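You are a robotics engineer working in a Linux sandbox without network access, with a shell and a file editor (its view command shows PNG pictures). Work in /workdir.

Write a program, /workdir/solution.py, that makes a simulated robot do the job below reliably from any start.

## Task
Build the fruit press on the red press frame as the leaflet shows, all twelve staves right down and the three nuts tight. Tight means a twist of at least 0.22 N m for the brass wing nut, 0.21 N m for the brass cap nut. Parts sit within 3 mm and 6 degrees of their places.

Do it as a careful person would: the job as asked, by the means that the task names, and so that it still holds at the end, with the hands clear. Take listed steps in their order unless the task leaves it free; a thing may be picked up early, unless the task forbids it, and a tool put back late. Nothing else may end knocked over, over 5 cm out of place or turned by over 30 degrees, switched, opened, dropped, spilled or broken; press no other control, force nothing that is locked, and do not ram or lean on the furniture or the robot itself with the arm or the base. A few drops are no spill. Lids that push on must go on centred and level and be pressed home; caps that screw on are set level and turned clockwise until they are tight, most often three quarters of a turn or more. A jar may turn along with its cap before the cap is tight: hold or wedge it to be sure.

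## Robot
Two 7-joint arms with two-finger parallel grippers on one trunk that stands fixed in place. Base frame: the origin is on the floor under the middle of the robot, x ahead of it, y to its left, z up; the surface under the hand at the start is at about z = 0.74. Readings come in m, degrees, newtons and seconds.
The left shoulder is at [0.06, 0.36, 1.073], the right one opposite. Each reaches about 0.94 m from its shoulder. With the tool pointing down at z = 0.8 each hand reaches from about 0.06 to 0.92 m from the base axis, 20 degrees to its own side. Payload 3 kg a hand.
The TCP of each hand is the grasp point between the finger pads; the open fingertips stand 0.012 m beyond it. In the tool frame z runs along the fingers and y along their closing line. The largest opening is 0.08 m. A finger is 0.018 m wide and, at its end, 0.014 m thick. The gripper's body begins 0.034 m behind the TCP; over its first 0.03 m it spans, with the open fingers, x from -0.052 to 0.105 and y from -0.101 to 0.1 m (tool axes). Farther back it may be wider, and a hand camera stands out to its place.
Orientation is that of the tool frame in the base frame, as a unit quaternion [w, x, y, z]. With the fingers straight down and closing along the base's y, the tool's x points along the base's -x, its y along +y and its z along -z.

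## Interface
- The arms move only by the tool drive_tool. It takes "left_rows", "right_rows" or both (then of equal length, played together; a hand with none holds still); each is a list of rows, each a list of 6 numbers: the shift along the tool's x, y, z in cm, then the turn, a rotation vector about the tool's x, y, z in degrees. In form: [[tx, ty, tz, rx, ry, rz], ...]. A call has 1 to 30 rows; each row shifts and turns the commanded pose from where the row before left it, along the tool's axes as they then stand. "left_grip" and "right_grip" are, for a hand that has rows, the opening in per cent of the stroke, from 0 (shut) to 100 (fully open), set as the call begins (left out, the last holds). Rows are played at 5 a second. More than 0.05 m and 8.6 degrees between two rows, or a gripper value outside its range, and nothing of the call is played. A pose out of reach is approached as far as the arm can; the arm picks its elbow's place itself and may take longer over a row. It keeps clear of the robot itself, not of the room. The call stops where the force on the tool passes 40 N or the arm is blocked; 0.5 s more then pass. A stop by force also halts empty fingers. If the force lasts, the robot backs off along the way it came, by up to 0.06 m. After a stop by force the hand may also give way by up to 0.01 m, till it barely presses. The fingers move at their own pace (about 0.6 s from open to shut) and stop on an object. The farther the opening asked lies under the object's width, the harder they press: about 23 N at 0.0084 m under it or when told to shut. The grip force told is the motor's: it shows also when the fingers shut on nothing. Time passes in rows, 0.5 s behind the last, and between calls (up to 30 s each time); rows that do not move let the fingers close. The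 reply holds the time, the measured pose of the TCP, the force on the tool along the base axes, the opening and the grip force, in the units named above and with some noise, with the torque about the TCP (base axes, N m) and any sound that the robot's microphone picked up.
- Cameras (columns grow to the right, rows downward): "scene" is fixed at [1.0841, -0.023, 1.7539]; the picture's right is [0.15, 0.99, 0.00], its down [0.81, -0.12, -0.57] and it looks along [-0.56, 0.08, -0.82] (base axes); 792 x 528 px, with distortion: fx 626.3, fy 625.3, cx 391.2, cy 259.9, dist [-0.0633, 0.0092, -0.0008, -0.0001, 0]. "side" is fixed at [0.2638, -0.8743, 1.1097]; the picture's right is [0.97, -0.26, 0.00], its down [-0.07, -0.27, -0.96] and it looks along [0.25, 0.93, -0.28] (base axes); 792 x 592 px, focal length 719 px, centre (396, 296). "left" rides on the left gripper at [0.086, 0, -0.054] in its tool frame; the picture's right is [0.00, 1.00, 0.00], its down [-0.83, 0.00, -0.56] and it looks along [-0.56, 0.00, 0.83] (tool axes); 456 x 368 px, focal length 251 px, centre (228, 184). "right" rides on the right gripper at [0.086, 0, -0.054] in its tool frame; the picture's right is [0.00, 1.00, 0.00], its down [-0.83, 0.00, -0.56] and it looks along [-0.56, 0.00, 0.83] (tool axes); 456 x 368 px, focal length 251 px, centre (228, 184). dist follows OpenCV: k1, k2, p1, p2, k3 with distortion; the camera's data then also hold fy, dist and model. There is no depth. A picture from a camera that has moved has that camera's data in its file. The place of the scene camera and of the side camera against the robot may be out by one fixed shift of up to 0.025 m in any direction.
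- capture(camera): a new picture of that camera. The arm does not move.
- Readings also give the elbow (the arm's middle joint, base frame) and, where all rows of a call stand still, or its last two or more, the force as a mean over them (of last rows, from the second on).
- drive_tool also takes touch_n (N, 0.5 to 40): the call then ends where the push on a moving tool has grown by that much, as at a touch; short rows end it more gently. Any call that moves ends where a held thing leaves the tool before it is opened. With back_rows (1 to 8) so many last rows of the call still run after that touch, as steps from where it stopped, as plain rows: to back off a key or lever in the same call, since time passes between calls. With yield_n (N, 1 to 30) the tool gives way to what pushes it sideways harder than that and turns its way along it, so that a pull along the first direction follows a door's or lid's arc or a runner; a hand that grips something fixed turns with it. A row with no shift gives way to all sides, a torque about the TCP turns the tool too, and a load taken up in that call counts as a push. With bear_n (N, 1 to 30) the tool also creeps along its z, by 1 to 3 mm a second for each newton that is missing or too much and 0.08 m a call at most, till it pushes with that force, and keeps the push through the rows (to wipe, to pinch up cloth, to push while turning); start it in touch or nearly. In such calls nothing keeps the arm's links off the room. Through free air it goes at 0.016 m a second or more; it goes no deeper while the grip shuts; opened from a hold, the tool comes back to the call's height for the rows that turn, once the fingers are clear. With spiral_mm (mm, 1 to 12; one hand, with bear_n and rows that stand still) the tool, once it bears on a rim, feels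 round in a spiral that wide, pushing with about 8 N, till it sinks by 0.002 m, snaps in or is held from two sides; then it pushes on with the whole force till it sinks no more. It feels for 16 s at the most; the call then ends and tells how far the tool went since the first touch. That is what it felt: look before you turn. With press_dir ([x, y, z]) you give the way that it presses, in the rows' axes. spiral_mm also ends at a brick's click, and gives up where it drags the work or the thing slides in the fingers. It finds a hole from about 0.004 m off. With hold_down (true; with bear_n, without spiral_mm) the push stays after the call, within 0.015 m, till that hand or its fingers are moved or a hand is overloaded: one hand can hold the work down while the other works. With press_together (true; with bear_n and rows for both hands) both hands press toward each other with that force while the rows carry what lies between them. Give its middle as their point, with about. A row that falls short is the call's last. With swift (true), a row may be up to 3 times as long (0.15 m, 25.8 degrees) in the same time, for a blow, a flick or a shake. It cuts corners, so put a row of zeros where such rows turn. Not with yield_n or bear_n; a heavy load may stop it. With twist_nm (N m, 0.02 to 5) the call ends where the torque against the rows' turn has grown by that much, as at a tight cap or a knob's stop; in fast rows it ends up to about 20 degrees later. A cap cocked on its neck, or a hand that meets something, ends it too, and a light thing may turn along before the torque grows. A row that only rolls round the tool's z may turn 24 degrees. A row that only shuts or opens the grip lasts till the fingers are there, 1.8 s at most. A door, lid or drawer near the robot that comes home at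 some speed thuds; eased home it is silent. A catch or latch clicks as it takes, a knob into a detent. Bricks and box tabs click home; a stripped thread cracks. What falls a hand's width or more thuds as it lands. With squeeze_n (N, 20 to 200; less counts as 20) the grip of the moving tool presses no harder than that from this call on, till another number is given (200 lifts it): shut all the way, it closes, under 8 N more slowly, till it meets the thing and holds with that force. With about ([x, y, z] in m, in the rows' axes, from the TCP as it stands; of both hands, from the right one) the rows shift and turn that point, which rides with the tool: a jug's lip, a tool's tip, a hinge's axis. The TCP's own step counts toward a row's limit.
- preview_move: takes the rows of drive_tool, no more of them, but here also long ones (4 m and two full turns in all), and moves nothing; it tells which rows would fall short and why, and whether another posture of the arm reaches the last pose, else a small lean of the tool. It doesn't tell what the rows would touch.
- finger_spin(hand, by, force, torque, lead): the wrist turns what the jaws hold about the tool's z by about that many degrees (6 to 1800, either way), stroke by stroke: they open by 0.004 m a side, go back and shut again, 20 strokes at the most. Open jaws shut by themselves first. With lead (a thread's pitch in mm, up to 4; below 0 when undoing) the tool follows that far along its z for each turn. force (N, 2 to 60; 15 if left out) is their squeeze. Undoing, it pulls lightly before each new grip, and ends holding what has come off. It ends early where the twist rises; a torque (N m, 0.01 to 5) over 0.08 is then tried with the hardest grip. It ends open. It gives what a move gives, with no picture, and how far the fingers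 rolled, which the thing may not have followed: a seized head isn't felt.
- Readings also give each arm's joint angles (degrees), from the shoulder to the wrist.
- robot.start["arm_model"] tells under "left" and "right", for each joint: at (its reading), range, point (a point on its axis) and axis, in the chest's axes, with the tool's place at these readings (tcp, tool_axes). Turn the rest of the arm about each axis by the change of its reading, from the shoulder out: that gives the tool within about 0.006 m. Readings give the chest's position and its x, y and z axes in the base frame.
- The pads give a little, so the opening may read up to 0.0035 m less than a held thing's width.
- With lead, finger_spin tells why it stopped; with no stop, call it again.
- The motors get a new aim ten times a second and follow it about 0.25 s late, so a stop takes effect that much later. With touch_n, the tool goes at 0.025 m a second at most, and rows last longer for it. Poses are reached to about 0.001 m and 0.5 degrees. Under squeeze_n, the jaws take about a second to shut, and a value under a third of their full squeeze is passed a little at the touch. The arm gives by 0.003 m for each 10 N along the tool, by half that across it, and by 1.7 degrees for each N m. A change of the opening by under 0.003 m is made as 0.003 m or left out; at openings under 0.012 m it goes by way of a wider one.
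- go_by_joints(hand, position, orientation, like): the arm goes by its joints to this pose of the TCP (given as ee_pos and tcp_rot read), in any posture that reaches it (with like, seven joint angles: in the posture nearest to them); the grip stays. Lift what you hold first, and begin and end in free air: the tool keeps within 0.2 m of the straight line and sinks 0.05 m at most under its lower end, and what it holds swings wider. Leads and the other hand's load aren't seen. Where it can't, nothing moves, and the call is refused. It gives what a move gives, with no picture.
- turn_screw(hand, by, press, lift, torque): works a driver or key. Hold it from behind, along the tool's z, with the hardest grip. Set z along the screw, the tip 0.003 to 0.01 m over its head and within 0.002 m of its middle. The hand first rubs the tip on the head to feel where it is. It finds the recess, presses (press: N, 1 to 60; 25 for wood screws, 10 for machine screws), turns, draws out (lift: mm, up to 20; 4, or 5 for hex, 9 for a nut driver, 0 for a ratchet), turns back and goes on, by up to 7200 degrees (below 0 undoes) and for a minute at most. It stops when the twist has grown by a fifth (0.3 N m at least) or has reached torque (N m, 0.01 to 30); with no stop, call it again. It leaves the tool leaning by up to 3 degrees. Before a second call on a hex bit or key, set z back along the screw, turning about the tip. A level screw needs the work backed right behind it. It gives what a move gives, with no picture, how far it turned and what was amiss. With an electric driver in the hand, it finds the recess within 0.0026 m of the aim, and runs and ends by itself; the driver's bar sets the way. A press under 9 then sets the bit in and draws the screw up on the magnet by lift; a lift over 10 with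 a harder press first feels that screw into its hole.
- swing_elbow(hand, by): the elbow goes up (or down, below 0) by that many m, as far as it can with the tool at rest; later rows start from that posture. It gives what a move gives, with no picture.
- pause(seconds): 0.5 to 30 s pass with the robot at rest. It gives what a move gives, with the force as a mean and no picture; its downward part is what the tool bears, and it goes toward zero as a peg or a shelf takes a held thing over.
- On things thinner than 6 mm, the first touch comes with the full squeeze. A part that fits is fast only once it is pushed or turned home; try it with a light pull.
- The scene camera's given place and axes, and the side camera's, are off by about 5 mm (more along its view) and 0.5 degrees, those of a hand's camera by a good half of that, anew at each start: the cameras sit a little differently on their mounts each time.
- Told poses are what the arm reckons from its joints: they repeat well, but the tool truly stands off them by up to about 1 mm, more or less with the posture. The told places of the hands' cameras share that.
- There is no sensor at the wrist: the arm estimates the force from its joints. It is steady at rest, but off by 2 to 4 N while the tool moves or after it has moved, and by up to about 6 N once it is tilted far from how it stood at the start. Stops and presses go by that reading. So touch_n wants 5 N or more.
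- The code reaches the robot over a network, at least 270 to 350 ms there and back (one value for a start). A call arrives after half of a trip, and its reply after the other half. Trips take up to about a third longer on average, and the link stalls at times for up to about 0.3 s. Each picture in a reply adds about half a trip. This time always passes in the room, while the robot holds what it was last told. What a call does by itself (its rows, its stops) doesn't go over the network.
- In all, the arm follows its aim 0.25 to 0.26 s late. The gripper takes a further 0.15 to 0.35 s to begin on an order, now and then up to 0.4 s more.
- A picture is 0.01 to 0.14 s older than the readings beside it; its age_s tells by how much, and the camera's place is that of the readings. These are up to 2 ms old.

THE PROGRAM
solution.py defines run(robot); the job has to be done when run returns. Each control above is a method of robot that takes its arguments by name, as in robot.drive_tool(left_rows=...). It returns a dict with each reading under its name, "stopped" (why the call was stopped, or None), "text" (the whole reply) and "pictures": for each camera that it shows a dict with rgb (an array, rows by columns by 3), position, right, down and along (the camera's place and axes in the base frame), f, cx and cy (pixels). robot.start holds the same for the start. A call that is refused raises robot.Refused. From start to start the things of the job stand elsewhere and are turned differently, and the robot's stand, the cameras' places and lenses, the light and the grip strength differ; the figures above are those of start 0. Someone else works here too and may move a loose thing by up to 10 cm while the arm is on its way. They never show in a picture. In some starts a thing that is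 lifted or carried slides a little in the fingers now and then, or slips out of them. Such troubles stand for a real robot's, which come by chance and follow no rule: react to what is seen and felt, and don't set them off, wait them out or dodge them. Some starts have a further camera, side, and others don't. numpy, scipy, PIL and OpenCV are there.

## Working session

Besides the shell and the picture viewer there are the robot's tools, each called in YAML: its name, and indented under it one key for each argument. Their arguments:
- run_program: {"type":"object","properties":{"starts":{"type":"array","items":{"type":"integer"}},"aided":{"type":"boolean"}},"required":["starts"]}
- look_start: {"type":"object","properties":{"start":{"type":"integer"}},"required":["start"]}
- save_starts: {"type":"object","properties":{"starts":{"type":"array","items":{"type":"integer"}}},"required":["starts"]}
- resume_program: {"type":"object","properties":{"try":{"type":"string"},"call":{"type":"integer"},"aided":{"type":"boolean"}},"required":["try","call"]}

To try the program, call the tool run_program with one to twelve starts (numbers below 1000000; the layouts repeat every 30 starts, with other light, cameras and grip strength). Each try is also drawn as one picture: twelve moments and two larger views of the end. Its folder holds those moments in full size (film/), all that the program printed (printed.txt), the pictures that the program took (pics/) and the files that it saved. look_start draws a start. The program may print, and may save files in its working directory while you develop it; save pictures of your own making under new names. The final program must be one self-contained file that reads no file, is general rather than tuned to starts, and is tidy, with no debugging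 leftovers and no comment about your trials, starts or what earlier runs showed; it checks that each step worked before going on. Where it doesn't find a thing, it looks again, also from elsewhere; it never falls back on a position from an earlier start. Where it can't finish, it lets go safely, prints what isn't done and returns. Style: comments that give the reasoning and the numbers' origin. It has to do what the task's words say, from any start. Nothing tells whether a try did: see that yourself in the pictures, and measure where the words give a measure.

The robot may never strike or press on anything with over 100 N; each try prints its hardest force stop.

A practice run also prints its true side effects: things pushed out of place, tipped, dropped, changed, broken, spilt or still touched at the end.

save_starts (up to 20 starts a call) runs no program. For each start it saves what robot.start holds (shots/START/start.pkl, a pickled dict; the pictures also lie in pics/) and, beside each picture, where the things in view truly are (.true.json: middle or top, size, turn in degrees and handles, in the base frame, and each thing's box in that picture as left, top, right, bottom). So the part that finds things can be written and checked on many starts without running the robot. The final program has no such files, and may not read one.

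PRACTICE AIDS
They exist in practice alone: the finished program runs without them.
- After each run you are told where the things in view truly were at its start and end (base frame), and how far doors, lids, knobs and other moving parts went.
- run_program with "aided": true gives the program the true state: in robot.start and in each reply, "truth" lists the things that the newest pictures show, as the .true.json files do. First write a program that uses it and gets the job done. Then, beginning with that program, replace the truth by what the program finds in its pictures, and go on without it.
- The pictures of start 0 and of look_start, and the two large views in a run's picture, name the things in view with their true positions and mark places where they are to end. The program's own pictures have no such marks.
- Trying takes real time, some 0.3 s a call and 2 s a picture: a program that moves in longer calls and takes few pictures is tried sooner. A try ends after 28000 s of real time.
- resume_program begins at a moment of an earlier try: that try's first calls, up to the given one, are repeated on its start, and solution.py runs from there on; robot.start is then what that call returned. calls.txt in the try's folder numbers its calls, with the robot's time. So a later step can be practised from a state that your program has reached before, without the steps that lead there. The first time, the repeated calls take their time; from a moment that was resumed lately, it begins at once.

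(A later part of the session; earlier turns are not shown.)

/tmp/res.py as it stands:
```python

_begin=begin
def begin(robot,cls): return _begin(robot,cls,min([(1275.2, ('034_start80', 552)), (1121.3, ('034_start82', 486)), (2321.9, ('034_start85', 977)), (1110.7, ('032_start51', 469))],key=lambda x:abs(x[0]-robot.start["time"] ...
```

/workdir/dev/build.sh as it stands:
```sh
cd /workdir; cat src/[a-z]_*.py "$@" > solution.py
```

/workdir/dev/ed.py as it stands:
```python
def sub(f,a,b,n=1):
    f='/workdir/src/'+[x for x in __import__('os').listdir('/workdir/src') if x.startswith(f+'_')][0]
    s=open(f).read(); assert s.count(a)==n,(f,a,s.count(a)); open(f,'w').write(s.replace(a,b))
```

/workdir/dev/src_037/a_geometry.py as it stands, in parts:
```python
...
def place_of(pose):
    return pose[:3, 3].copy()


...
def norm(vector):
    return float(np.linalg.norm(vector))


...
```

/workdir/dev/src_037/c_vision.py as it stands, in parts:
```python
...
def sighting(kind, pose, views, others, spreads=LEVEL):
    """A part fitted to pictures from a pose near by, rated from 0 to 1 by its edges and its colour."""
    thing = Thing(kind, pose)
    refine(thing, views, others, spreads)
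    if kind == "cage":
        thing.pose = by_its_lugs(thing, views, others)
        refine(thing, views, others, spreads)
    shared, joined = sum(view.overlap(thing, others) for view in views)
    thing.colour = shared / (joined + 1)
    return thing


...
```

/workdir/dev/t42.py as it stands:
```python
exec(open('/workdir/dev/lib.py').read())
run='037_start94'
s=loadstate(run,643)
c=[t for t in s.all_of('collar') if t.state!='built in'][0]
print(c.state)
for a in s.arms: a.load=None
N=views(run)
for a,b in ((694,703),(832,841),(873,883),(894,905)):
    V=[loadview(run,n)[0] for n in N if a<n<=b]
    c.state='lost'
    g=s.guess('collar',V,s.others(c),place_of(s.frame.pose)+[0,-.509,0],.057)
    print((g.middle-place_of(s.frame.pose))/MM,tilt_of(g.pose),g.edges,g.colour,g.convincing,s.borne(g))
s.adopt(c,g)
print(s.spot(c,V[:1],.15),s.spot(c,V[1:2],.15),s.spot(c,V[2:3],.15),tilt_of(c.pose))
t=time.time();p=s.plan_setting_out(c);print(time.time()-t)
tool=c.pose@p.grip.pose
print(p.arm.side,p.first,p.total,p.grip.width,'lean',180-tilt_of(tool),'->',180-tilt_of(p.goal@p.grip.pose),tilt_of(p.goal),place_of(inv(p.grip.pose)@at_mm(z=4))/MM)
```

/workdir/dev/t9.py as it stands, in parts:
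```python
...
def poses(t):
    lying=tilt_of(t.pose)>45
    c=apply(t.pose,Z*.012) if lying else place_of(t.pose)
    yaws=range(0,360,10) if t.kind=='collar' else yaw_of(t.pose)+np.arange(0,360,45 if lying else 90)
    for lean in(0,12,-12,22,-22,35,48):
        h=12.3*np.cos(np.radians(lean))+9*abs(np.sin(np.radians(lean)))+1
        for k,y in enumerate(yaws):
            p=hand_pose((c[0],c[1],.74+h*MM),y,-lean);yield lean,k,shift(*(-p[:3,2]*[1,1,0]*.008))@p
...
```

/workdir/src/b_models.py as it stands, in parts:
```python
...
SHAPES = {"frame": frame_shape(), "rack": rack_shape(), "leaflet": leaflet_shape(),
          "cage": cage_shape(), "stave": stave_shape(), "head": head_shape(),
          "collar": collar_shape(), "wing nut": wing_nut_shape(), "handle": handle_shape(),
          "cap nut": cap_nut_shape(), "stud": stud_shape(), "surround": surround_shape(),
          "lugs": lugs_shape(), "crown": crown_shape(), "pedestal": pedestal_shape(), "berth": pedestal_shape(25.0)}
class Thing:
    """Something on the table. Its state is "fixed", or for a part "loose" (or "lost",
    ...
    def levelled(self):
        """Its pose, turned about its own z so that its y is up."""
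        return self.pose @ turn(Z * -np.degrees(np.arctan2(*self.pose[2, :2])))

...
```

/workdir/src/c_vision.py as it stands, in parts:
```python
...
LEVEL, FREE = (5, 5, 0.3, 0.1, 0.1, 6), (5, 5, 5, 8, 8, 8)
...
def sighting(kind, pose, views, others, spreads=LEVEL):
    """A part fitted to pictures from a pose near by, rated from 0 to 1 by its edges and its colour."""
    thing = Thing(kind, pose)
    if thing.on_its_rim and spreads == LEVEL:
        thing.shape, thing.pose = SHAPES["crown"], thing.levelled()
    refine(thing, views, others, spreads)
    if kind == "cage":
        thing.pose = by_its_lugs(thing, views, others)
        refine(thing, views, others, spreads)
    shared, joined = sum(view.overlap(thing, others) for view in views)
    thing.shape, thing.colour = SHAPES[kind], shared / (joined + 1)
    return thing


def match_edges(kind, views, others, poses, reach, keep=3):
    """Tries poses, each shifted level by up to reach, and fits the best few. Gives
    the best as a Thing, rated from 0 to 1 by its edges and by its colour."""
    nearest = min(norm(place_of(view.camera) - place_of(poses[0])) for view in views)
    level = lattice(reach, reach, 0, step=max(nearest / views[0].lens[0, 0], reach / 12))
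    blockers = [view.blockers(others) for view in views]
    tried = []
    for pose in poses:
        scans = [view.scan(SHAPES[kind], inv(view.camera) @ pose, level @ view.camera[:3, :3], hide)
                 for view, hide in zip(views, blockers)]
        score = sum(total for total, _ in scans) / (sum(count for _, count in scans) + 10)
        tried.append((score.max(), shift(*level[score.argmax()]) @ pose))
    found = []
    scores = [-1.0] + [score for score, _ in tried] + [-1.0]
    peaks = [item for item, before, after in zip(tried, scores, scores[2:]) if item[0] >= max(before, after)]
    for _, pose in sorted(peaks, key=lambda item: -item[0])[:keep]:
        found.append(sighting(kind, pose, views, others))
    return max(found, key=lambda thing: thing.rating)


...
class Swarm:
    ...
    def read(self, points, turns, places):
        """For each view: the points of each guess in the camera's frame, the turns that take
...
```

```bash
cd /workdir && cat > /tmp/e4.py <<'EOF'
exec(open('/workdir/dev/ed.py').read())
sub('c', '''    if thing.on_its_rim and spreads == LEVEL:
        thing.shape, thing.pose = SHAPES["crown"], thing.levelled()
''', '')
sub('c', '''    thing.shape, thing.colour = SHAPES[kind], shared / (joined + 1)
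''', '''    thing.colour = shared / (joined + 1)
''')
sub('c', '''    nearest = min(norm(place_of(view.camera) - place_of(poses[0])) for view in views)
''', '''    if Thing(kind, poses[0]).on_its_rim:
        seen = match_edges("crown", views, others, [Thing(kind, pose).levelled() for pose in poses], reach, keep)
        seen.kind, seen.shape = kind, SHAPES[kind]
        return seen
    nearest = min(norm(place_of(view.camera) - place_of(poses[0])) for view in views)
''')
EOF
python3 /tmp/e4.py; OMP_NUM_THREADS=1 python3 dev/t42.py; cat dev/res.sh dev/resmany.sh; sed -n 345,480p src/g_hands.py
```

```text
lost
[   1.057 -513.42    11.353] 90.00671848494183 0.6697384811000611 0.63937247 True True
[   1.976 -513.038   11.574] 90.00126013574958 0.6490092615484249 0.61079615 True True
[   1.306 -513.233   11.592] 89.9986234403915 0.6792971228049324 0.54386044 True True
[   1.298 -513.239   11.552] 90.00678072289135 0.6345810505946305 0.66395116 True True
spot collar ['0.64/0.65', '0.27/0.31', '0.36/0.21'] [ 1.167 -0.131  0.226  0.123  1.788 -8.219]
spot collar ['0.62/0.46', '0.24/0.23', '0.24/0.23'] [-0.162  0.047  0.163 -0.353 -4.984 -8.216]
spot collar ['0.66/0.67'] [-1.35   0.232 -0.653  0.218  3.141 -8.217]
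True True True 89.98489650522176
2.4860305786132812
right 1.4413449417493798 1.5435876065907004 0.02397942120073865 lean 20.009978840583216 -> 48.0 157.91794330397764 [-10.029  -0.      7.53 ]
# res.sh run call [extra.py]: dev build that resumes from a saved state
cd /workdir; r=$(basename $(ls -d runs/$1* | head -1)); echo "RESUME=('$r',$2)" > /tmp/res.py; sh dev/build.sh dev/harness.py /tmp/res.py $3; ls runs/$r/state$(printf %04d $2).pkl
# resmany.sh "run call" "run call" ...: dev build that resumes from whichever saved state fits the robot's time
cd /workdir; python3 - "$@" <<'PY'
import sys,pickle
L=[]
for a in sys.argv[1:]:
    r,c=a.split(); d=pickle.load(open(f'/workdir/runs/{r}/state{int(c):04d}.pkl','rb')); L.append((max(x[3]['time'] for x in d['arms']),(r,int(c))))
open('/tmp/res.py','w').write(f'''
_begin=begin
def begin(robot,cls): return _begin(robot,cls,min({L!r},key=lambda x:abs(x[0]-robot.start["time"]))[1])
''');print(L)
PY
sh dev/build.sh dev/harness.py /tmp/res.py
        def fitted(hold):
            fit = Fit([(view, thing.shape, lambda x: camera @ nudge(x) @ hold, fingers)],
                      (2.0, 0.7, 1.0, 1.5, 3.0, 2.0), (4, 3, 2, 1.5))
            return fit.match, nudge(fit.x) @ hold

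        match, hold = fitted(arm.hold)
        first = match  #DEV
        offsets, tried = lattice(0.012, 0, 0.015, step=0.7 * MM), []
        for pitch in sorted({*range(-30, 31, 3), *range(-9, 10)}):
            turned = turn(Y * pitch) @ hold
            total, count = view.scan(thing.shape, camera @ turned, offsets @ camera[:3, :3].T, fingers)
            tried.append((total.max() / (count + 10), shift(*offsets[total.argmax()]) @ turned))
        slid = max((fitted(start) for _, start in sorted(tried, key=lambda item: -item[0])[:4]), key=lambda item: item[0])
        if slid[0] > match + 0.05:
            match, hold = slid
        change = hold @ inv(arm.hold)
        say('hold', thing.kind, mmdeg(change), f'match {first:.2f} {match:.2f} gap {arm.gap}')  #DEV
        arm.hold, thing.pose = hold, arm.pose @ hold
        return norm(place_of(change)) + norm(rotvec_of(change)) * MM

    # ---- putting down

    def release(self, arm, clearance_each_side=0.006, back=Z):
        arm.load = None
        arm.set_grip(min(STROKE, arm.gap + 2 * clearance_each_side))
        arm.slide(HOVER * back, 0.015)

    def set_down(self, arm, goal, back=Z):
        """Lets the load go at a pose on the table or in a rack."""
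        thing, tool = arm.load, goal @ inv(arm.hold)
        swivel = min(SWIVELS, key=lambda swivel: abs(swivel) / 20 + self.price(arm, tool, arm.gap, self.others(thing), swivel=swivel))
        self.travel(arm, lifted(tool, HOVER), swivel=swivel)
        arm.follow(between(arm.pose, lifted(tool, 0.02), 0.01) + between(lifted(tool, 0.02), lifted(tool, 0.5 * MM), 0.004), touch_n=TOUCH)
        say('set down', mmdeg(inv(tool) @ arm.pose)[:3], arm.force, arm.stopped)  #DEV
        if arm.pose[2, 3] - tool[2, 3] > 0.012:
            raise Trouble(f"something is in the way of the {thing.kind}")
        self.release(arm, 0.009, back)

    def set_out(self, thing, plan):
        """Takes a part to its bare place. There a look shows how it sits in the fingers by now."""
        if not self.pick(thing, plan):
            return
        arm, grip = plan.arm, plan.grip
        spot = plan.goal @ inv(landing(thing.kind, inv(grip.pose))[1])
        self.travel(arm, lifted(plan.goal @ grip.pose, HOVER))
        self.check_hold(arm, arm.look())
        left, pose = landing(thing.kind, arm.hold)
        say('landing', round(left, 2), f'tilt {tilt_of(pose):.0f} lean {180 - tilt_of(pose @ inv(arm.hold)):.0f}')  #DEV
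        self.set_down(arm, spot @ pose, grip.back(spot @ pose @ inv(arm.hold)))
        thing.moves += 1
        self.adopt(thing, thing)
        if left < 0.8:
            thing.pose = flat(*thing.pose[:2, 3], self.table, yaw_of(thing.pose))
        if not self.spot(thing, [arm.look()], 0.08):
            self.search(thing)

    # ---- fitting in

    def aim(self, view, thing):
        """Where the thing's seat is in the picture that also shows the thing: the
        errors of camera and arm are then the same for both, and drop out."""
        guide = {"cage": self.frame, "head": self.frame, "stave": self.all_of("cage")[0]}.get(thing.kind)
        hiding = self.others(guide)
        if guide is None:
            guide = Thing("stud", lifted(thing.seat, PARTS[thing.kind].entry * MM))
            hiding = [other for other in hiding if other.kind not in ("frame", "head")]
        fit = Fit([(view, guide.shape, lambda x: inv(view.camera) @ at_mm(*x) @ guide.pose, view.blockers(hiding))],
                  (1.5, 1.5, 0.4))
        say('aim', fit.x, fit.doubt, round(fit.match, 2), fit.count)  #DEV
        return at_mm(*fit.x[:2]) if fit.match > 0.4 and fit.count > 15 else np.eye(4)

    def lower(self, arm, goal):
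        """Lowers the load till it bears on something; tells how far over goal that is.
        A stop comes 0.25 s late, so it goes slowly where it may meet something, and it
        aims 10 mm too deep, since the arm gives before it feels the touch."""
        height, entry, rows = (arm.load.pose[2, 3] - goal[2, 3]) / MM, PARTS[arm.load.kind].entry, []
        while height > -10:
            step = 5.0 if 8 < height < entry - 4 else 1.8
            rows.append([*(arm.pose[2, :3] * -step / 10), 0, 0, 0])
            height -= step
        arm.drive(rows + [STILL], touch_n=TOUCH)
        say('lowered', mmdeg(inv(goal) @ arm.load.pose), arm.force, arm.stopped)  #DEV
        return arm.load.pose[2, 3] - goal[2, 3]

    def fit_in(self, arm, goal, proud=0.0):
        """Brings the load over goal and lowers it till it stands proud of that by
        no more than given. Gives the goal as the arm has found it."""
        thing = arm.load
        entry = PARTS[thing.kind].entry * MM
        # From 25 mm over the entry the camera sees in under the load. A stave waits
        # 15 mm further out, where its foot shows against the tray, not against wood.
        aside = 0.015 * unit((place_of(goal) - place_of(self.frame.pose))[:2]) if thing.kind == "stave" else (0, 0)
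        for tries in range(5):
            self.travel(arm, shift(*aside, entry + 0.025) @ goal @ inv(arm.hold))
            view = arm.look()
            if self.check_hold(arm, view) > 0.008:
                continue
            found = self.aim(view, thing) @ goal
            tool = found @ inv(arm.hold)
            arm.follow(between(arm.pose, lifted(tool, entry + 0.02), 0.008, 2.0)
                       + between(lifted(tool, entry + 0.02), lifted(tool, entry + 0.005), 0.008))
            short = self.lower(arm, lifted(found, proud))
            if short > 0.0025 and tries:
                arm.drive([STILL] * 3, bear_n=8, spiral_mm=3)
                say('spiral', mmdeg(inv(found) @ thing.pose), arm.stopped)  #DEV
                short = self.lower(arm, lifted(found, proud))
            # It may seem too deep if it has been pushed up between the fingers.
            if -0.008 < short < 0.0025:
                return found
            arm.slide((found[2, 3] + entry + 0.025 - thing.pose[2, 3]) * Z, 0.008)
        raise Trouble(f"the {thing.kind} does not go into its place")

    def let_go(self):
        """After trouble: a loose load goes back where it came from, or failing that
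        straight down, and the hand rises clear."""
        arm = self.active
        if arm is None:
            return
        if arm.load and arm.load.state == "loose":
            thing = arm.load
            try:
                self.set_down(arm, thing.home)
                thing.pose = thing.home
            except Trouble:
                if arm.load:
                    arm.slide((self.table - thing.skin[:, 2].min()) * Z, 0.005, touch_n=TOUCH)
                    thing.state = "lost"
        self.release(arm)
```

```bash
cd /workdir && grep -n -B12 -A8 "TROUBLE" runs/037_start95/say.txt | cut -c1-200; grep -n "force on" runs/037_start95/log.txt | cut -c1-420 | head; sh dev/res.sh 037_start94 643
```

```text
62-[130 326s] grasp [ 0.3 -0. 0.5] gap 0.0101 of 0.0100 [-0.1 1.5 1.3] 24.8
63-[134 333s] hold stave [ 2. 0.1 -1.9 0. -1.2 0.1] match 0.72 0.72 gap 0.0101
64-[134 333s] aim [0.9 0.6 0.2] [0. 0. 0.1] 0.73 498
65-[136 343s] lowered [ 0.7 1.2 0.8 0.2 -0. 0.3] [1.8 0.7 2.3] tool changed by as much as was as
66-[139 347s] inspect stave [ 1.2 0.6 0.2 -0. 0. -0.4] e0.65 c0.80
67-[139 347s] pick stave left 0.35/0.37 rough False slant False lean 0 yaw -90 -> -75 tilt 0 -> 0  
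68-[143 354s] spot stave ['0.73/0.91'] [ 0.9 1. -0.1 -0. 0.1 -0.1]
69-[146 361s] grasp [-0.4 0.6 0.1] gap 0.0098 of 0.0100 [1.1 1.7 0.6] 24.9
70-[150 368s] hold stave [-1.7 0.1 1.4 -0.1 0.6 -0.1] match 0.71 0.71 gap 0.0098
71-[150 368s] aim [ 1.2 0.5 -0.1] [0.1 0. 0.1] 0.74 479
72-[152 378s] lowered [ 0.1 0.2 -0.7 0.1 -0. -0.3] [-0.3 0.8 2.5] tool changed by as much as was as
73-[155 382s] inspect stave [ 0.7 3.1 0.2 0. -0. -0.5] e0.68 c0.87
74:[155 382s] TROUBLE the stave is not in its place
75-[177 423s] spot stave ['0.60/0.58'] [ 0.3 -0.5 -0.5 0. 0.1 0.6]
76-[177 423s] spot stave ['0.59/0.62'] [ 0.3 -0.5 -0.6 -0. 0.1 1. ]
77-[177 423s] spot stave ['0.69/0.63'] [ 0.4 -0.3 -0.6 0. 0.1 0.7]
78-[177 423s] spot stave ['0.65/0.62'] [ 0.4 -0.4 -0.5 -0.1 0. 0.5]
79-[177 423s] spot stave ['0.63/0.80'] [ 0.3 0.1 -0.6 0. 0. -1. ]
80-[177 423s] spot head ['0.72/0.84'] [ 0.1 -0. 0.4 -0. -0. -0.1]
81-[177 423s] spot handle ['0.58/0.49'] [ 1. -0.2 -0.9 -0. -0. 0.2]
82-[177 423s] spot cap nut ['0.77/0.76'] [-0.6 0.3 -0.2 -0. 0. 2.5]
45:45 129.7 drive_tool {'touch_n': 10, 'left_rows': 15} [0.5965, -0.0967, 0.8661] gap 0.015 F [-0.5, 2.1, -0.2] T [-0.4, -0.13, 0.11] q [37.0, 41.1, 4.1, 89.0, -2.9, 50.1, -93.1] stopped in row 13 (left hand): the force on the tool changed by as much as was asked; the commanded pose now lies on the row's line, as far along as the tool got | []
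59:59 161.3 drive_tool {'touch_n': 10, 'left_rows': 30} [0.4871, -0.033, 0.8961] gap 0.0101 F [-0.8, 4.0, 3.4] T [-0.31, -0.07, 0.11] q [37.8, 19.2, 4.9, 121.0, -2.1, 39.6, -61.2] stopped in row 27 (left hand): the force on the tool changed by as much as was asked; the commanded pose now lies on the row's line, as far along as the tool got | []
74:74 195.9 drive_tool {'touch_n': 10, 'left_rows': 30} [0.5043, -0.0034, 0.896] gap 0.0101 F [-0.1, 0.7, 1.9] T [-0.18, 0.05, 0.14] q [30.2, 18.6, 9.3, 122.2, -5.3, 39.3, 88.2] stopped in row 27 (left hand): the force on the tool changed by as much as was asked; the commanded pose now lies on the row's line, as far along as the tool got | []
89:89 231.9 drive_tool {'touch_n': 10, 'left_rows': 30} [0.5336, 0.0133, 0.8967] gap 0.0101 F [-0.9, 1.5, 4.1] T [-0.12, 0.04, 0.03] q [20.7, 20.9, 15.7, 119.1, -7.9, 41.0, -123.4] stopped in row 27 (left hand): the force on the tool changed by as much as was asked; the commanded pose now lies on the row's line, as far along as the tool got | []
104:104 268.1 drive_tool {'touch_n': 10, 'left_rows': 30} [0.5688, 0.0127, 0.8958] gap 0.0101 F [-0.6, 1.7, 2.3] T [-0.11, -0.14, 0.03] q [22.6, 24.8, 12.4, 112.7, -7.9, 43.0, 24.5] stopped in row 27 (left hand): the force on the tool changed by as much as was asked; the commanded pose now lies on the row's line, as far along as the tool got | []
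120:120 306.4 drive_tool {'touch_n': 10, 'left_rows': 30} [0.5974, -0.0029, 0.8959] gap 0.0101 F [2.5, 1.1, 2.8] T [-0.11, 0.3, 0.15] q [32.5, 29.2, 1.6, 104.5, -0.7, 46.4, -190.9] stopped in row 28 (left hand): the force on the tool changed by as much as was asked; the commanded pose now lies on the row's line, as far along as the tool got | []
136:136 342.7 drive_tool {'touch_n': 10, 'left_rows': 30} [0.6151, -0.0342, 0.8956] gap 0.0101 F [1.8, 0.7, 2.3] T [-0.19, 0.25, 0.08] q [31.0, 34.9, 5.3, 94.8, -4.8, 51.5, -36.5] stopped in row 29 (left hand): the force on the tool changed by as much as was asked; the commanded pose now lies on the row's line, as far along as the tool got | []
152:152 378.1 drive_tool {'touch_n': 10, 'left_rows': 30} [0.4863, -0.0649, 0.8973] gap 0.0095 F [-0.3, 0.8, 2.5] T [-0.2, -0.01, 0.0] q [46.4, 22.0, -1.7, 116.2, 1.8, 41.3, -31.9] stopped in row 29 (left hand): the force on the tool changed by as much as was asked; the commanded pose now lies on the row's line, as far along as the tool got | []
197:197 488.8 drive_tool {'touch_n': 10, 'right_rows': 30} [0.5042, -0.0969, 0.8969] gap 0.0095 F [0.5, 0.0, 1.7] T [0.02, -0.04, -0.04] q [15.0, 10.7, 15.4, 134.3, -5.1, 35.2, 79.5] stopped in row 28 (right hand): the force on the tool changed by as much as was asked; the commanded pose now lies on the row's line, as far along as the tool got | []
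212:212 527.3 drive_tool {'touch_n': 10, 'right_rows': 30} [0.5325, -0.113, 0.897] gap 0.0095 F [0.3, -1.1, 1.6] T [0.26, -0.06, 0.03] q [5.4, 13.7, 22.0, 130.6, -8.6, 37.0, 48.8] stopped in row 30 (right hand): the force on the tool changed by as much as was asked; the commanded pose now lies on the row's line, as far along as the tool got | []
runs/037_start94/state0643.pkl
```

```bash
cd /workdir && grep -h "stopped" runs/037_start95/log.txt | sed 's/.*\] stopped/stopped/' | sed 's/row [0-9]*/row N/' | cut -c1-90 | sort | uniq -c; grep -n -B3 -A3 -E "passed|overload|blocked|40 N" runs/037_start95/log.txt | cut -c1-330 | head -20; sed -n 83,100p runs/037_start95/say.txt | cut -c1-160
```

```text
     10 stopped in row N (left hand): the force on the tool changed by as much as was asked; the c
     13 stopped in row N (right hand): the force on the tool changed by as much as was asked; the 
      1 stopped in row N (right hand): the force on the tool passed its limit at 40 N (the reading
465-465 1094.5 capture {'camera': 'right'} None gap None F None T None q None None | []
466-466 1097.3 drive_tool {'right_rows': 3} [0.4337, 0.0372, 0.7981] gap 0.0294 F [-2.0, -0.9, 2.4] T [0.24, -0.34, -0.1] q [38.4, 36.9, 21.8, 115.6, -69.0, 68.1, -29.5] None | []
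467-467 1099.8 drive_tool {'touch_n': 10, 'right_rows': 8} [0.4343, 0.0381, 0.7687] gap 0.0294 F [-2.3, -0.4, 3.3] T [0.2, -0.33, -0.05] q [39.4, 41.1, 20.6, 113.6, -70.8, 67.3, -27.5] None | []
468:468 1101.2 drive_tool {'right_grip': 0.0, 'right_rows': 5} [0.4354, 0.0387, 0.7708] gap 0.008 F [-1.8, -1.3, 1.8] T [0.26, -0.33, -0.02] q [39.4, 40.9, 20.5, 113.5, -70.8, 67.5, -27.4] stopped in row 1 (right hand): the force on the tool passed its limit at 40 N (the readings are from after the stop); the commanded pose is n
469:469 1102.7 drive_tool {'right_rows': 3} [0.435, 0.0381, 0.8009] gap 0.008 F [-1.9, -2.3, 1.2] T [0.13, -0.44, -0.02] q [38.6, 36.7, 21.6, 115.5, -68.9, 68.2, -29.6] None | ['stops so far: 1, the hardest at 40 N']
470:470 1109.0 drive_tool {'right_rows': 27} [0.5274, -0.4442, 1.0072] gap 0.008 F [-0.8, 0.2, 2.6] T [0.07, -0.16, 0.01] q [10.0, -8.2, -20.0, 137.7, -3.6, 50.0, -97.5] None | ['stops so far: 1, the hardest at 40 N']
471:471 1112.0 drive_tool {'right_rows': 11} [0.528, -0.4454, 0.8205] gap 0.008 F [-0.3, -0.8, 2.8] T [0.08, -0.2, 0.19] q [7.2, 17.1, -15.7, 141.3, 11.4, 22.9, -108.4] None | ['stops so far: 1, the hardest at 40 N']
472-472 1112.0 capture {'camera': 'right'} None gap None F None T None q None None | []
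473:473 1114.3 drive_tool {'right_rows': 3} [0.5283, -0.4439, 0.8208] gap 0.008 F [-1.0, -0.6, 2.2] T [0.1, -0.25, 0.14] q [7.3, 17.0, -15.6, 141.8, 11.4, 21.9, -108.3] None | ['stops so far: 1, the hardest at 40 N']
474:474 1115.9 go_by_joints {'hand': 'right', 'like': [-11.201463200805367, 16.268263552444328, 0.9186638940496454, 141.9487727211203, -1.4026385971965638, 21.420797217342717, -99.02126897652835], 'position': [0.5283, -0.4439, 0.8208], 'orientation': [0.0, -0.707, 0.707, -0.004]} [0.5284, -0.4444, 0.821] gap 0.008 F [-0.7, -0.5,
475:475 1119.3 drive_tool {'touch_n': 10, 'right_rows': 11} [0.5281, -0.4434, 0.7707] gap 0.008 F [-0.8, -0.6, 3.0] T [0.12, -0.07, 0.0] q [-11.1, 24.5, 0.8, 140.1, -0.7, 15.3, -99.7] None | ['stops so far: 1, the hardest at 40 N']
476:476 1121.4 drive_tool {'right_grip': 32.5, 'right_rows': 5} [0.5281, -0.4434, 0.7708] gap 0.0259 F [-0.8, -0.7, 3.0] T [0.13, -0.06, 0.0] q [-11.1, 24.5, 0.8, 140.1, -0.7, 15.3, -99.7] None | ['stops so far: 1, the hardest at 40 N']
477:477 1123.4 drive_tool {'right_rows': 6} [0.5278, -0.4434, 0.8213] gap 0.0259 F [-1.0, -0.5, 1.5] T [0.08, -0.32, -0.06] q [-11.6, 16.2, 1.3, 141.9, -0.6, 22.0, -99.7] None | ['stops so far: 1, the hardest at 40 N']
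478-478 1123.4 capture {'camera': 'right'} None gap None F None T None q None None | []
479:479 1127.7 drive_tool {'right_grip': 100.0, 'right_rows': 14} [0.5196, -0.4303, 1.0711] gap 0.0801 F [1.1, -0.6, 0.7] T [0.08, -0.06, 0.1] q [-4.2, 1.2, -3.1, 114.5, -3.2, 89.0, -6.6] None | ['stops so far: 1, the hardest at 40 N']
480-480 1127.7 capture {'camera': 'right'} None gap None F None T None q None None | []
481:481 1130.8 drive_tool {'right_grip': 100.0, 'right_rows': 9} [0.4234, -0.5566, 1.061] gap 0.0801 F [-0.9, -0.8, 1.8] T [0.15, -0.21, 0.08] q [-9.2, -23.9, -18.1, 143.7, -8.4, 59.5, -71.5] None | ['stops so far: 1, the hardest at 40 N']
482:482 1132.4 go_by_joints {'hand': 'right', 'like': [-27.510520798455715, -22.626067305168274, -0.8259648205288599, 143.80718754603708, -0.47790823149228157, 58.89307345952749, -77.93032185738588], 'position': [0.4234, -0.5566, 1.061], 'orientation': [-0.001, -0.422, 0.907, 0.0]} [0.4234, -0.5568, 1.0611] gap 0.0801 F [-1.9, 0
483-483 1132.4 capture {'camera': 'right'} None gap None F None T None q None None | []
484:484 1135.8 drive_tool {'right_grip': 100.0, 'right_rows': 10} [0.552, -0.4911, 1.0648] gap 0.0801 F [-1.5, -1.0, 2.6] T [0.24, -0.31, -0.08] q [-17.3, -9.9, 5.5, 133.2, -15.7, 49.5, -112.3] None | ['stops so far: 1, the hardest at 40 N']
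[177 423s] spot wing nut ['0.71/0.80'] [-0.4 -0.3 -0.6 0. 1.4 -0. ]
[177 423s] spot wing nut ['0.76/0.78'] [ 1.1 0.5 -0. 0. -1.4 0. ]
[177 423s] spot collar ['0.74/0.72'] [-0. 0.1 -0.3 -0. 0. 4. ]
[177 423s] spot collar ['0.74/0.76'] [-0.3 0.2 0.4 0. -0. -8. ]
[177 423s] guess stave [-63.2 -16.8 104.8] tilt 180 0.63/0.77
[185 452s] close 5 [-63.1 -17.1 104.6] tilt 180 0.63/0.79
[185 452s] pick stave right 0.25/0.38 rough False slant False lean 0 yaw 90 -> -45 tilt 0 -> 0  
[188 464s] spot stave ['0.81/0.91'] [ 0.5 -0.1 -0.2 0. 0. -0.8]
[191 471s] grasp [0.7 0.7 0.2] gap 0.0098 of 0.0100 [-0.6 -0.4 1.8] 24.6
[195 480s] hold stave [-1.2 0.1 1. 0.2 0.4 0.3] match 0.67 0.67 gap 0.0098
[195 480s] aim [ 0.9 0.5 -0.4] [0.1 0. 0.1] 0.65 418
[197 489s] lowered [-0.8 0.5 -0.8 -0.3 0.2 -0.3] [0.5 0. 1.7] tool changed by as much as was as
[200 493s] inspect stave [-0.8 0.4 0.1 -0. -0. -0.1] e0.71 c0.85
[200 493s] pick stave right 0.15/0.55 rough False slant False lean 0 yaw 91 -> -15 tilt 0 -> 0  
[203 501s] spot stave ['0.71/0.90'] [ 0.2 0.2 -0.1 0. 0. -1.2]
[206 508s] grasp [-0. -0.2 0.4] gap 0.0095 of 0.0100 [0.1 0. 2.6] 25.0
[210 518s] hold stave [-2. 0.1 1.4 -0. 0.4 -0.2] match 0.67 0.67 gap 0.0095
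[210 518s] aim [ 1.3 0.5 -0.9] [0.1 0. 0.1] 0.68 415
```

resume_program:
  try: "037_start94"
  call: 643

```text
start 94: the program ran to its end; ended at 2567 s after 524 calls; force stops 0; side effects: none; picture: runs/038_start94/film.png
truly, at the start (base frame, m): black hoop cage middle [0.595, 0.357, 0.784], turned 88.0 degrees; beech stave middle [0.36, 0.165, 0.804], turned -90.0 degrees; beech stave middle [0.406, 0.165, 0.804], turned -90.0 degrees; beech stave middle [0.452, 0.165, 0.804], turned -90.0 degrees; beech stave middle [0.498, 0.165, 0.804], turned -90.0 degrees; beech stave middle [0.544, 0.165, 0.804], turned -90.0 degrees; beech stave middle [0.59, 0.165, 0.804], turned -90.0 degrees; beech stave middle [0.36, -0.265, 0.804], turned -90.0 degrees; beech stave middle [0.406, -0.265, 0.804], turned -90.0 degrees; beech stave middle [0.452, -0.265, 0.804], turned -90.0 degrees; beech stave middle [0.498, -0.265, 0.804], turned -90.0 degrees; beech stave middle [0.544, -0.265, 0.804], turned -90.0 degrees; beech stave middle [0.59, -0.265, 0.804], turned -90.0 degrees; press head middle [0.485, -0.385, 0.812], turned 0.0 degrees; steel collar middle [0.592, -0.13, 0.744], turned -71.0 degrees; steel collar middle [0.428, 0.077, 0.744], turned 44.0 degrees
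truly, at the end (base frame, m): black hoop cage middle [0.5, -0.05, 0.829], turned 90.0 degrees; beech stave middle [0.437, -0.033, 0.845], turned -105.0 degrees; beech stave middle [0.454, -0.003, 0.845], turned -135.0 degrees; beech stave middle [0.483, 0.014, 0.845], turned -165.0 degrees; beech stave middle [0.518, 0.014, 0.845], turned -15.0 degrees; beech stave middle [0.547, -0.003, 0.845], turned 135.0 degrees; beech stave middle [0.564, -0.033, 0.845], turned -75.0 degrees; beech stave middle [0.436, -0.066, 0.845], turned -75.0 degrees; beech stave middle [0.453, -0.096, 0.845], turned -45.0 degrees; beech stave middle [0.483, -0.113, 0.845], turned -15.0 degrees; beech stave middle [0.517, -0.113, 0.845], turned -165.0 degrees; beech stave middle [0.546, -0.097, 0.845], turned 45.0 degrees; beech stave middle [0.563, -0.067, 0.845], turned -105.0 degrees; press head middle [0.5, -0.05, 0.954], turned -90.0 degrees; steel collar middle [0.5, -0.175, 0.944], turned -159.0 degrees; steel collar middle [0.5, 0.074, 0.944], turned 100.0 degrees
Trouble: the wing nut slipped out of the left hand.
The press is built.
```

```bash
cd /workdir; awk -F'[][ ]' '$2>=440 && $2<=540' runs/037_start95/say.txt | cut -c1-190; head -30 runs/038_start94/say.txt | cut -c1-170
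```

```text
[440 1056s] turn 2130 T -0.03 F [-6.1 -2.7 2.6] 0.0154 None
[441 1057s] turn 2135 T 0.03 F [-5.6 -3.3 4.1] 0.0154 None
[442 1058s] turn 2141 T 0.00 F [-3.5 -1.2 2.8] 0.0154 None
[443 1059s] turn 2147 T -0.03 F [-3.3 -2.4 3.1] 0.0154 None
[444 1060s] turn 2154 T -0.01 F [-3.8 -2.3 1.4] 0.0154 None
[445 1061s] turn 2160 T 0.09 F [-3.5 -0.9 2.1] 0.0154 None
[446 1062s] turn 2166 T -0.03 F [-3.5 -0.8 3. ] 0.0154 None
[447 1063s] turn 2172 T -0.07 F [-3.8 -1.9 1.4] 0.0154 None
[448 1064s] turn 2178 T 0.05 F [-3.7 -1. 1.8] 0.0154 None
[449 1065s] turn 2184 T 0.02 F [-3.1 -1.7 1.8] 0.0154 None
[450 1066s] turn 2189 T 0.02 F [-2.9 -1. 2.6] 0.0154 None
[451 1067s] turn 2196 T 0.11 F [-2.3 -1.2 2.4] 0.0154 None
[452 1068s] turn 2201 T 0.14 F [-3.8 -2. 2.9] 0.0154 None
[453 1069s] turn 2207 T 0.34 F [-2.7 -2.8 3. ] 0.0154 None
[454 1070s] turn 2213 T 0.16 F [-4.6 -3.3 2.7] 0.0154 None
[455 1071s] turn 2219 T 0.32 F [-3.5 -4.4 2.3] 0.0157 None
[456 1072s] turn 2225 T 0.33 F [-3. -4.2 1.9] 0.0157 None
[457 1073s] turn 2231 T 0.51 F [-2.2 -5. 2.3] 0.0161 None
[458 1074s] turn 2236 T 0.55 F [-2.6 -5.1 1.4] 0.0164 None
[459 1075s] turn 2242 T 0.60 F [-0.8 -4.3 1.8] 0.0164 None
[462 1080s] inspect wing nut [ 1.7 -0.7 -0.1 -0. -0.1 125.1] e0.73 c0.49
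[462 1080s] pick wing nut right 1.96/2.23 rough True slant False lean 48 yaw 137 -> 90 tilt 90 -> 90  
[465 1094s] spot wing nut ['0.66/0.80', '0.61/0.81'] [-1.3 0.4 0.6 0.2 1.4 17. ]
[468 1101s] grasp [-0.2 0.6 0.1] gap 0.008 of 0.0131 [-1.8 -1.3 1.8] 1.3
[472 1112s] hold wing nut [ 1.4 -0.3 -0.1 1.9 -2.3 -1.1] match 0.11 0.11 gap 0.008
[472 1112s] landing 0.81 tilt 88 lean 0
[475 1119s] set down [-0.5 -0. -0.3] [-0.8 -0.6 3. ] None
[478 1123s] spot wing nut ['0.04/0.00'] [ 4.2 -5. -1.6 -6.8 -5.6 -0.3]
[485 1136s] guess wing nut [ 33.1 -58. 103.4] tilt 104 0.57/0.20
[492 1153s] close 4 [ 11.7 -52.4 105.9] tilt 75 0.71/0.00
[492 1153s] guess wing nut [-37. -44.4 70.9] tilt 168 0.58/0.17
[495 1162s] close 2 [ -4.2 -54.9 51.3] tilt 91 0.78/0.09
[495 1162s] guess wing nut [ 2.2 -58.5 142.1] tilt 145 0.70/0.23
[503 1184s] close 5 [ 47.5 -45.7 30.8] tilt 73 0.56/0.00
[514 1208s] guess wing nut [-117.2 112.6 8.4] tilt 90 0.78/0.74
[522 1230s] close 5 [-117.2 112.3 8.4] tilt 91 0.67/0.83
[522 1230s] pick wing nut right 2.79/3.06 rough True slant False lean 34 yaw 131 -> 90 tilt 91 -> 91  
[529 1256s] spot wing nut ['0.65/0.83', '0.67/0.83'] [ -1. 0.1 0.2 -1.1 -0.4 -17. ]
[532 1263s] grasp [-0.5 -0.2 -0. ] gap 0.0123 of 0.0132 [-1.5 -1.2 1.9] 25.3
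[537 1277s] hold wing nut [-11.3 -1.2 2.6 -0.9 10.8 6.4] match 0.24 0.36 gap 0.0123
[537 1277s] landing 0.81 tilt 91 lean 0
[539 1282s] set down [ 0.7 0.5 -1.2] [ 0.1 -1.5 2.5] None
[650 1516s] guess collar [ 3.2 -507.3 10.9] tilt 110 0.57/0.44
[659 1542s] close 5 [ 1.2 -513.1 11.4] tilt 90 0.72/0.63
[659 1542s] pick collar right 1.52/1.62 rough True slant False lean 20 yaw 107 -> -0 tilt 90 -> 158  
[663 1560s] spot collar ['0.66/0.37', '0.49/0.18', '0.21/0.20'] [ -0.4 0.3 0.1 0.8 3.5 -25.4]
[666 1567s] grasp [0.1 0.2 0.5] gap 0.0216 of 0.0239 [ 1.9 -0.9 2.4] 24.5
[670 1576s] hold collar [-1.3 0.5 -1. 0.6 5.4 3. ] match 0.90 0.90 gap 0.0216
[670 1576s] landing 0.17 tilt 157 lean 42
[672 1582s] set down [ 0.9 0.5 -0.7] [0.9 3.6 5.8] None
[675 1587s] spot collar ['0.78/0.18', '0.78/0.18', '0.21/0.19'] [ 0.9 0.5 0.3 -0. -0. -4. ]
[675 1587s] pick collar right 0.01/0.83 rough False slant False lean 0 yaw 37 -> 90 tilt 0 -> 0  
[677 1591s] spot collar ['0.66/0.69'] [-0.1 -0.1 0.5 -0. -0. 4. ]
[680 1598s] grasp [0.1 0.4 0.6] gap 0.0215 of 0.0240 [2.2 1.3 3.6] 25.1
[683 1604s] hold collar [-0.1 -0. 0.5 -0.3 -1.1 -0. ] match 0.96 0.96 gap 0.0215
[683 1604s] aim [-0.5 0.7 0.3] [0.1 0.4 0.4] 0.59 47
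[685 1610s] lowered [-0.1 -0.2 1. 0.2 -0.1 0.4] [0.2 0.4 2.2] tool changed by as much as was as
[688 1614s] inspect collar [ 1.4 0.5 0.4 -0. -0. -0.3] e0.52 c0.52
[688 1614s] pick wing nut left 1.37/1.55 rough True slant False lean 0 yaw -51 -> -45 tilt 90 -> 90  
[692 1630s] spot wing nut ['0.83/0.82', '0.84/0.83'] [-1.6 -0.7 -0.5 -0. -0.8 -0. ]
[695 1638s] grasp [-0.1 0.5 -0.2] gap 0.0352 of 0.0361 [ 1.3 1.9 -0.8] 25.4
[698 1646s] TROUBLE the wing nut slipped out of the left hand
[722 1688s] spot handle ['0.60/0.50'] [ 0.2 0.2 0.3 -0. -0. 1.1]
[722 1688s] spot cap nut ['0.78/0.83'] [-0.8 0. 0. -0. 0. -1.9]
[722 1688s] spot wing nut ['0.71/0.80'] [-0.3 0.3 -0.1 -0. 0.3 0. ]
[722 1688s] guess wing nut [-12.3 421.6 11.2] tilt 9 0.79/0.43
[734 1721s] close 5 [-11.7 420.2 11.4] tilt 0 0.73/0.72
[734 1721s] pick wing nut left 0.01/1.16 rough False slant False lean 0 yaw -45 -> -60 tilt 0 -> 0  
[737 1735s] spot wing nut ['0.75/0.82', '0.77/0.82'] [ -0.9 1.4 0.4 -0. 0.1 -179.2]
[740 1742s] grasp [-0.4 -0.3 -0.4] gap 0.0163 of 0.0170 [ 2.1 1.5 -0.4] 24.8
[745 1753s] hold wing nut [ 0.2 0.2 0.6 0.2 -0.5 0.3] match 0.86 0.86 gap 0.0163
[745 1753s] aim [-0.2 -1.1 -0. ] [0.2 0.3 0.4] 0.86 35
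```

```bash
cd /workdir && cat src/d_arm.py
```

```text
# --------------------------------------------------------------------------
# The arms.
# --------------------------------------------------------------------------

FINGERS_DOWN = turn(Y * 180)
# The hand camera's place on the tool by the data sheet; calibration corrects it.
NOMINAL_MOUNT = from_axes(Y, (-0.8268, 0, -0.5625), (-0.5625, 0, 0.8268), (0.086, 0, -0.054))
STROKE = 0.08
STILL = [0.0] * 6
REACH = 0.77    # from the shoulder, level, with the fingers down and room to rise
TOUCH = 10      # N: the force reading wanders by up to 4 N while the arm moves


class Trouble(Exception):
    """A step did not work out."""


class Stuck(Trouble):
    """There is no way to go on with a part as things stand."""


class Refusal(Trouble):
    """The robot would not make a move."""


def hand_pose(position, yaw=0.0, pitch=0.0):
    """Fingers down. At yaw 0 the camera is on the robot's side of them; a
    pitch below 0 raises it until, at -34, it looks straight down."""
    return shift(*position) @ turn(Z * yaw) @ turn(Y * -pitch) @ FINGERS_DOWN


def lifted(pose, height):
    return shift(z=height) @ pose


def between(start, end, step, degrees=8.0, extra_turns=0):
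    """Poses along a straight line, start left out. The turn is split into a
    lean and a roll about the tool's z, so the roll can go the long way round."""
    change = inv(start) @ end
    axis = np.cross(Z, change[:3, 2])
    lean = unit(axis) * tilt_of(change) if norm(axis) > 1e-9 else np.zeros(3)
    roll = yaw_of(turn(-lean) @ change) + 360 * extra_turns
    travel = place_of(end) - place_of(start)
    count = max(1, int(np.ceil(max(norm(travel) / step, np.hypot(norm(lean), roll) / degrees))))
    return [shift(*(travel * share)) @ start @ turn(lean * share) @ turn(Z * roll * share)
            for share in np.arange(1, count + 1) / count]


class Arm:
    def __init__(self, robot, side):
        self.robot, self.side = robot, side
        self.sign = 1 if side == "left" else -1
        model = robot.start["arm_model"][side]
        chest = from_axes(*robot.start["chest axes"], robot.start["chest position"])
        self.zero = np.array(model["at"])
        self.limits = np.array(model["range"])
        self.pivots = apply(chest, model["point"])
        self.axes = np.array(model["axis"]) @ chest[:3, :3].T
        self.axes /= np.linalg.norm(self.axes, axis=1, keepdims=True)
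        self.zero_pose = chest @ from_axes(*model["tool_axes"], model["tcp"])
        self.roll_sign = np.sign(self.axes[6] @ self.zero_pose[:3, 2])
        self.shoulder = shift(0.06, self.sign * 0.36, 1.073)
        self.berth = Thing("berth", shift(0.06, self.sign * -0.36, 1.073))
        self.skin = hand_skin(self.sign)
        self.mount = NOMINAL_MOUNT
        self.load = None            # the Thing in the fingers
        self.hold = np.eye(4)       # its pose in the tool's frame
        self.held_gap = 0.0         # the opening with which it was taken
        self.read(robot.start)

    def read(self, reply):
        w, x, y, z = reply[self.side + "_tcp_rot"]
        self.pose = shift(*reply[self.side + "_ee_pos"])
        self.pose[:3, :3] = Rotation.from_quat([x, y, z, w]).as_matrix()
        self.joints = np.array(reply[self.side + "_joint angles"])
        self.gap = reply[self.side + "_finger_gap"]
        self.force = np.array(reply[self.side + "_force"])
        self.torque = np.array(reply[self.side + "_ft_torque"])
        self.stopped = reply["stopped"]
        self.reply = reply
        if self.load:
            self.load.pose = self.pose @ self.hold

    # ---- kinematics, to foresee reach, joint ends and the links' whereabouts

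    def forward(self, joints):
        """The tool's pose and each joint's point and axis."""
        turns = Rotation.from_rotvec(self.axes * (joints - self.zero)[:, None], degrees=True)
        rotation, origin = np.eye(3), np.zeros(3)
        pivots, axes = np.zeros((7, 3)), np.zeros((7, 3))
        for k, matrix in enumerate(turns.as_matrix()):
            pivots[k], axes[k] = rotation @ self.pivots[k] + origin, rotation @ self.axes[k]
            rotation = rotation @ matrix
            origin = pivots[k] - rotation @ self.pivots[k]
        moved = shift(*origin)
        moved[:3, :3] = rotation
        return moved @ self.zero_pose, pivots, axes

    def solve(self, goal, joints, rounds=6, tidy=0.0, swivel=0.0):
        """Joint angles near the given ones that reach goal, or None. With tidy the
        upper arm's roll is also drawn toward swivel; at 0 the elbow is at its highest."""
        if joints is None:
            return None
        for _ in range(rounds):
            pose, pivots, axes = self.forward(joints)
            error = np.r_[place_of(goal) - place_of(pose), 0.3 * np.radians(rotvec_of(goal @ inv(pose)))]
            if norm(error) < 0.0005 and tidy * abs(joints[2] - swivel) < 0.5:
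                break
            jacobian = np.vstack([np.cross(axes, place_of(pose) - pivots).T, 0.3 * axes.T])
            inverse = jacobian.T @ np.linalg.inv(jacobian @ jacobian.T + 1e-4 * np.eye(6))
            wish = tidy * (swivel - joints) * (np.arange(7) == 2)
            step = np.degrees(inverse @ error) + wish - inverse @ jacobian @ wish
            joints = joints + step * min(1.0, 25.0 / max(np.abs(step).max(), 1e-9))
        return joints if norm(error) < 0.002 else None

    def stretch(self, place):
        return norm((place - self.pivots[0])[:2])

    def slack(self, joints):
        """Degrees to the nearest joint end. An all but straight elbow counts as one."""
        if joints is None:
            return -1.0
        return float(min((joints - self.limits[:, 0]).min(), (self.limits[:, 1] - joints).min() + 2,
                         joints[3] - 36.0))

    def natural(self, pose, swivel=0.0):
        """The joint angles for a pose with the elbow up, or swivelled out from there, and the
        wrist's roll nearest its middle; None if there are none with 6 degrees to spare."""
        out = place_of(pose) - self.pivots[0]
        guess = np.array([-self.sign * np.degrees(np.arctan2(out[1], out[0])), 15, 0, 120, 0, 50, 0.0])
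        start = self.forward(guess)[0]
        for waypoint in between(start, pose, 0.15, 30.0):
            guess = self.solve(waypoint, guess, 8, 0.5)
        if guess is None:
            return None
        middle = self.limits[6].mean()
        guess[6] = middle + wrap(guess[6] - middle)
        if swivel:      # an upper arm that stands upright can't take the elbow anywhere by rolling
            guess = self.solve(pose, guess, 20, 0.7, swivel) if self.slack(guess) > 6.0 and guess[1] > 25 else None
        return guess if self.slack(guess) > 6.0 else None

    def balls(self, pose, joints, gap, loaded=True):
        """Hand, fingers, wrist, forearm and load as points with radii."""
        _, pivots, axes = self.forward(joints)
        wrist, elbow = pivots[5], pivots[3]
        # The arms mirror each other: each forearm holds its wrist from the inner side, with a dome there.
        inner, back = -self.sign * np.sign(self.axes[5, 1]) * axes[5], unit(elbow - wrist)
        links = [(apply(pose, Z * -0.2), 48), (apply(pose, Z * -0.25), 48), ((apply(pose, Z * -0.21) + wrist) / 2, 52),
                 (wrist - 0.01 * inner, 56), (wrist + 0.035 * inner, 61), (wrist + 0.072 * inner, 54),
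                 (wrist + 0.08 * inner + 0.08 * back, 50), (wrist + 0.06 * inner + 0.15 * back, 55),
                 (wrist + 0.02 * inner + 0.23 * back, 72), (elbow, 80)]
        links, radii = map(np.array, zip(*links))
        skin = [self.skin, finger_skin(round(gap, 3))]
        if self.load and loaded:
            skin.append(apply(self.hold, shape_skin(self.load.shape)))
        skin = apply(pose, np.vstack(skin))
        return np.vstack([skin, links]), np.r_[np.zeros(len(skin)), radii * MM]

    # ---- motion

    def order(self, control, **options):
        """One call of the robot. A load is lost if the robot says so, or the fingers have all but shut."""
        try:
            self.read(getattr(self.robot, control)(**options))
        except self.robot.Refused as refusal:
            raise Refusal(f"a move was refused: {refusal}") from refusal
        if self.load and (self.gap < self.held_gap / 3 or "left the tool" in (self.stopped or "")):
            lost, self.load = self.load, None
            lost.state = "lost"
            raise Trouble(f"the {lost.kind} slipped out of the {self.side} hand")

    def drive(self, rows, opening=None, **options):
        """Plays rows, 30 to a call; tells whether they ran to their end."""
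        if opening is not None:
            options[self.side + "_grip"] = float(np.clip(100 * opening / STROKE, 0, 100))
        options = {name: value for name, value in options.items() if value is not None}
        for first in range(0, len(rows), 30):
            options[self.side + "_rows"] = [[float(value) for value in row] for row in rows[first:first + 30]]
            self.order("drive_tool", **options)
            if self.stopped:
                return False
        return True

    def place_elbow(self, goal, swivel):
        """The arm picks its elbow's place itself, and that drifts from move to move. This brings back
        the posture that leads down to the planned one at goal. A swing keeps the tool at rest but ends
        up to 50 mm short; going by the joints is exact, and keeps the tool near in steps of 80 mm."""
        pose = {"position": self.reply[self.side + "_ee_pos"], "orientation": self.reply[self.side + "_tcp_rot"]}
        posture = self.solve(self.pose, self.natural(goal, swivel), 20)

        def astray():
            return 0.0 if posture is None else norm(self.forward(posture)[1][3] - self.forward(self.joints)[1][3])

        with contextlib.suppress(Refusal):
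            if astray() > 0.07 and not swivel:
                self.order("swing_elbow", hand=self.side, by=0.3)
            for _ in range(4):
                if astray() > 0.025:
                    like = self.joints + (posture - self.joints) / np.ceil(astray() / 0.08)
                    self.order("go_by_joints", hand=self.side, like=like.tolist(), **pose)
                    if swivel or astray() > 0.025: say('elbow', swivel, self.joints, round(astray(), 3))  #DEV

    def follow(self, poses, opening=None, rest=2, **options):
        """Moves through poses, then rests: the arm is 0.25 s behind its aim."""
        steps = [inv(a) @ b for a, b in zip([self.pose] + poses, poses)]
        rows = [[*(place_of(step) * 100), *rotvec_of(step)] for step in steps]
        return self.drive(rows + [STILL] * rest, opening, **options)

    def slide(self, vector, step=0.01, opening=None, rest=2, **options):
        """Shifts the commanded pose by a vector of the base frame."""
        count = max(1, int(np.ceil(norm(vector) / step)))
        row = [*(self.pose[:3, :3].T @ vector * 100 / count), 0, 0, 0]
        return self.drive([row] * count + [STILL] * rest, opening, **options)

    def roll_room(self, way=1):
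        """How far the wrist can still roll clockwise, seen from above (or, with -1, back)."""
        return abs(self.limits[6, int(way * self.roll_sign > 0)] - self.joints[6]) - 14.0

    def roll(self, degrees, step=20.0, rest=2, **options):
        """Rolls about the fingers' axis, and tells how far it really went."""
        count = max(1, int(np.ceil(abs(degrees) / step)))
        pose, wrist = self.pose, self.joints[6]
        self.drive([[0, 0, 0, 0, 0, degrees / count]] * count + [STILL] * rest, **options)
        rough = self.roll_sign * (self.joints[6] - wrist)
        return rough + wrap(yaw_of(inv(pose) @ self.pose) - rough)

    def set_grip(self, opening, **options):
        """The fingers need up to 0.75 s to start and 0.6 s to travel."""
        self.drive([STILL] * 5, opening, **options)

    def viewpoint(self, target, distance, yaw, pitch):
        """The hand's pose with target in the middle of its picture. The yaw counts from the arm's own side."""
        pose = hand_pose((0, 0, 0), self.sign * yaw, pitch)
        return shift(*(target - apply(pose @ self.mount, Z * distance))) @ pose

    def look(self):
        picture = self.robot.capture(camera=self.side)["pictures"][self.side]
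        return View(picture, self)
```

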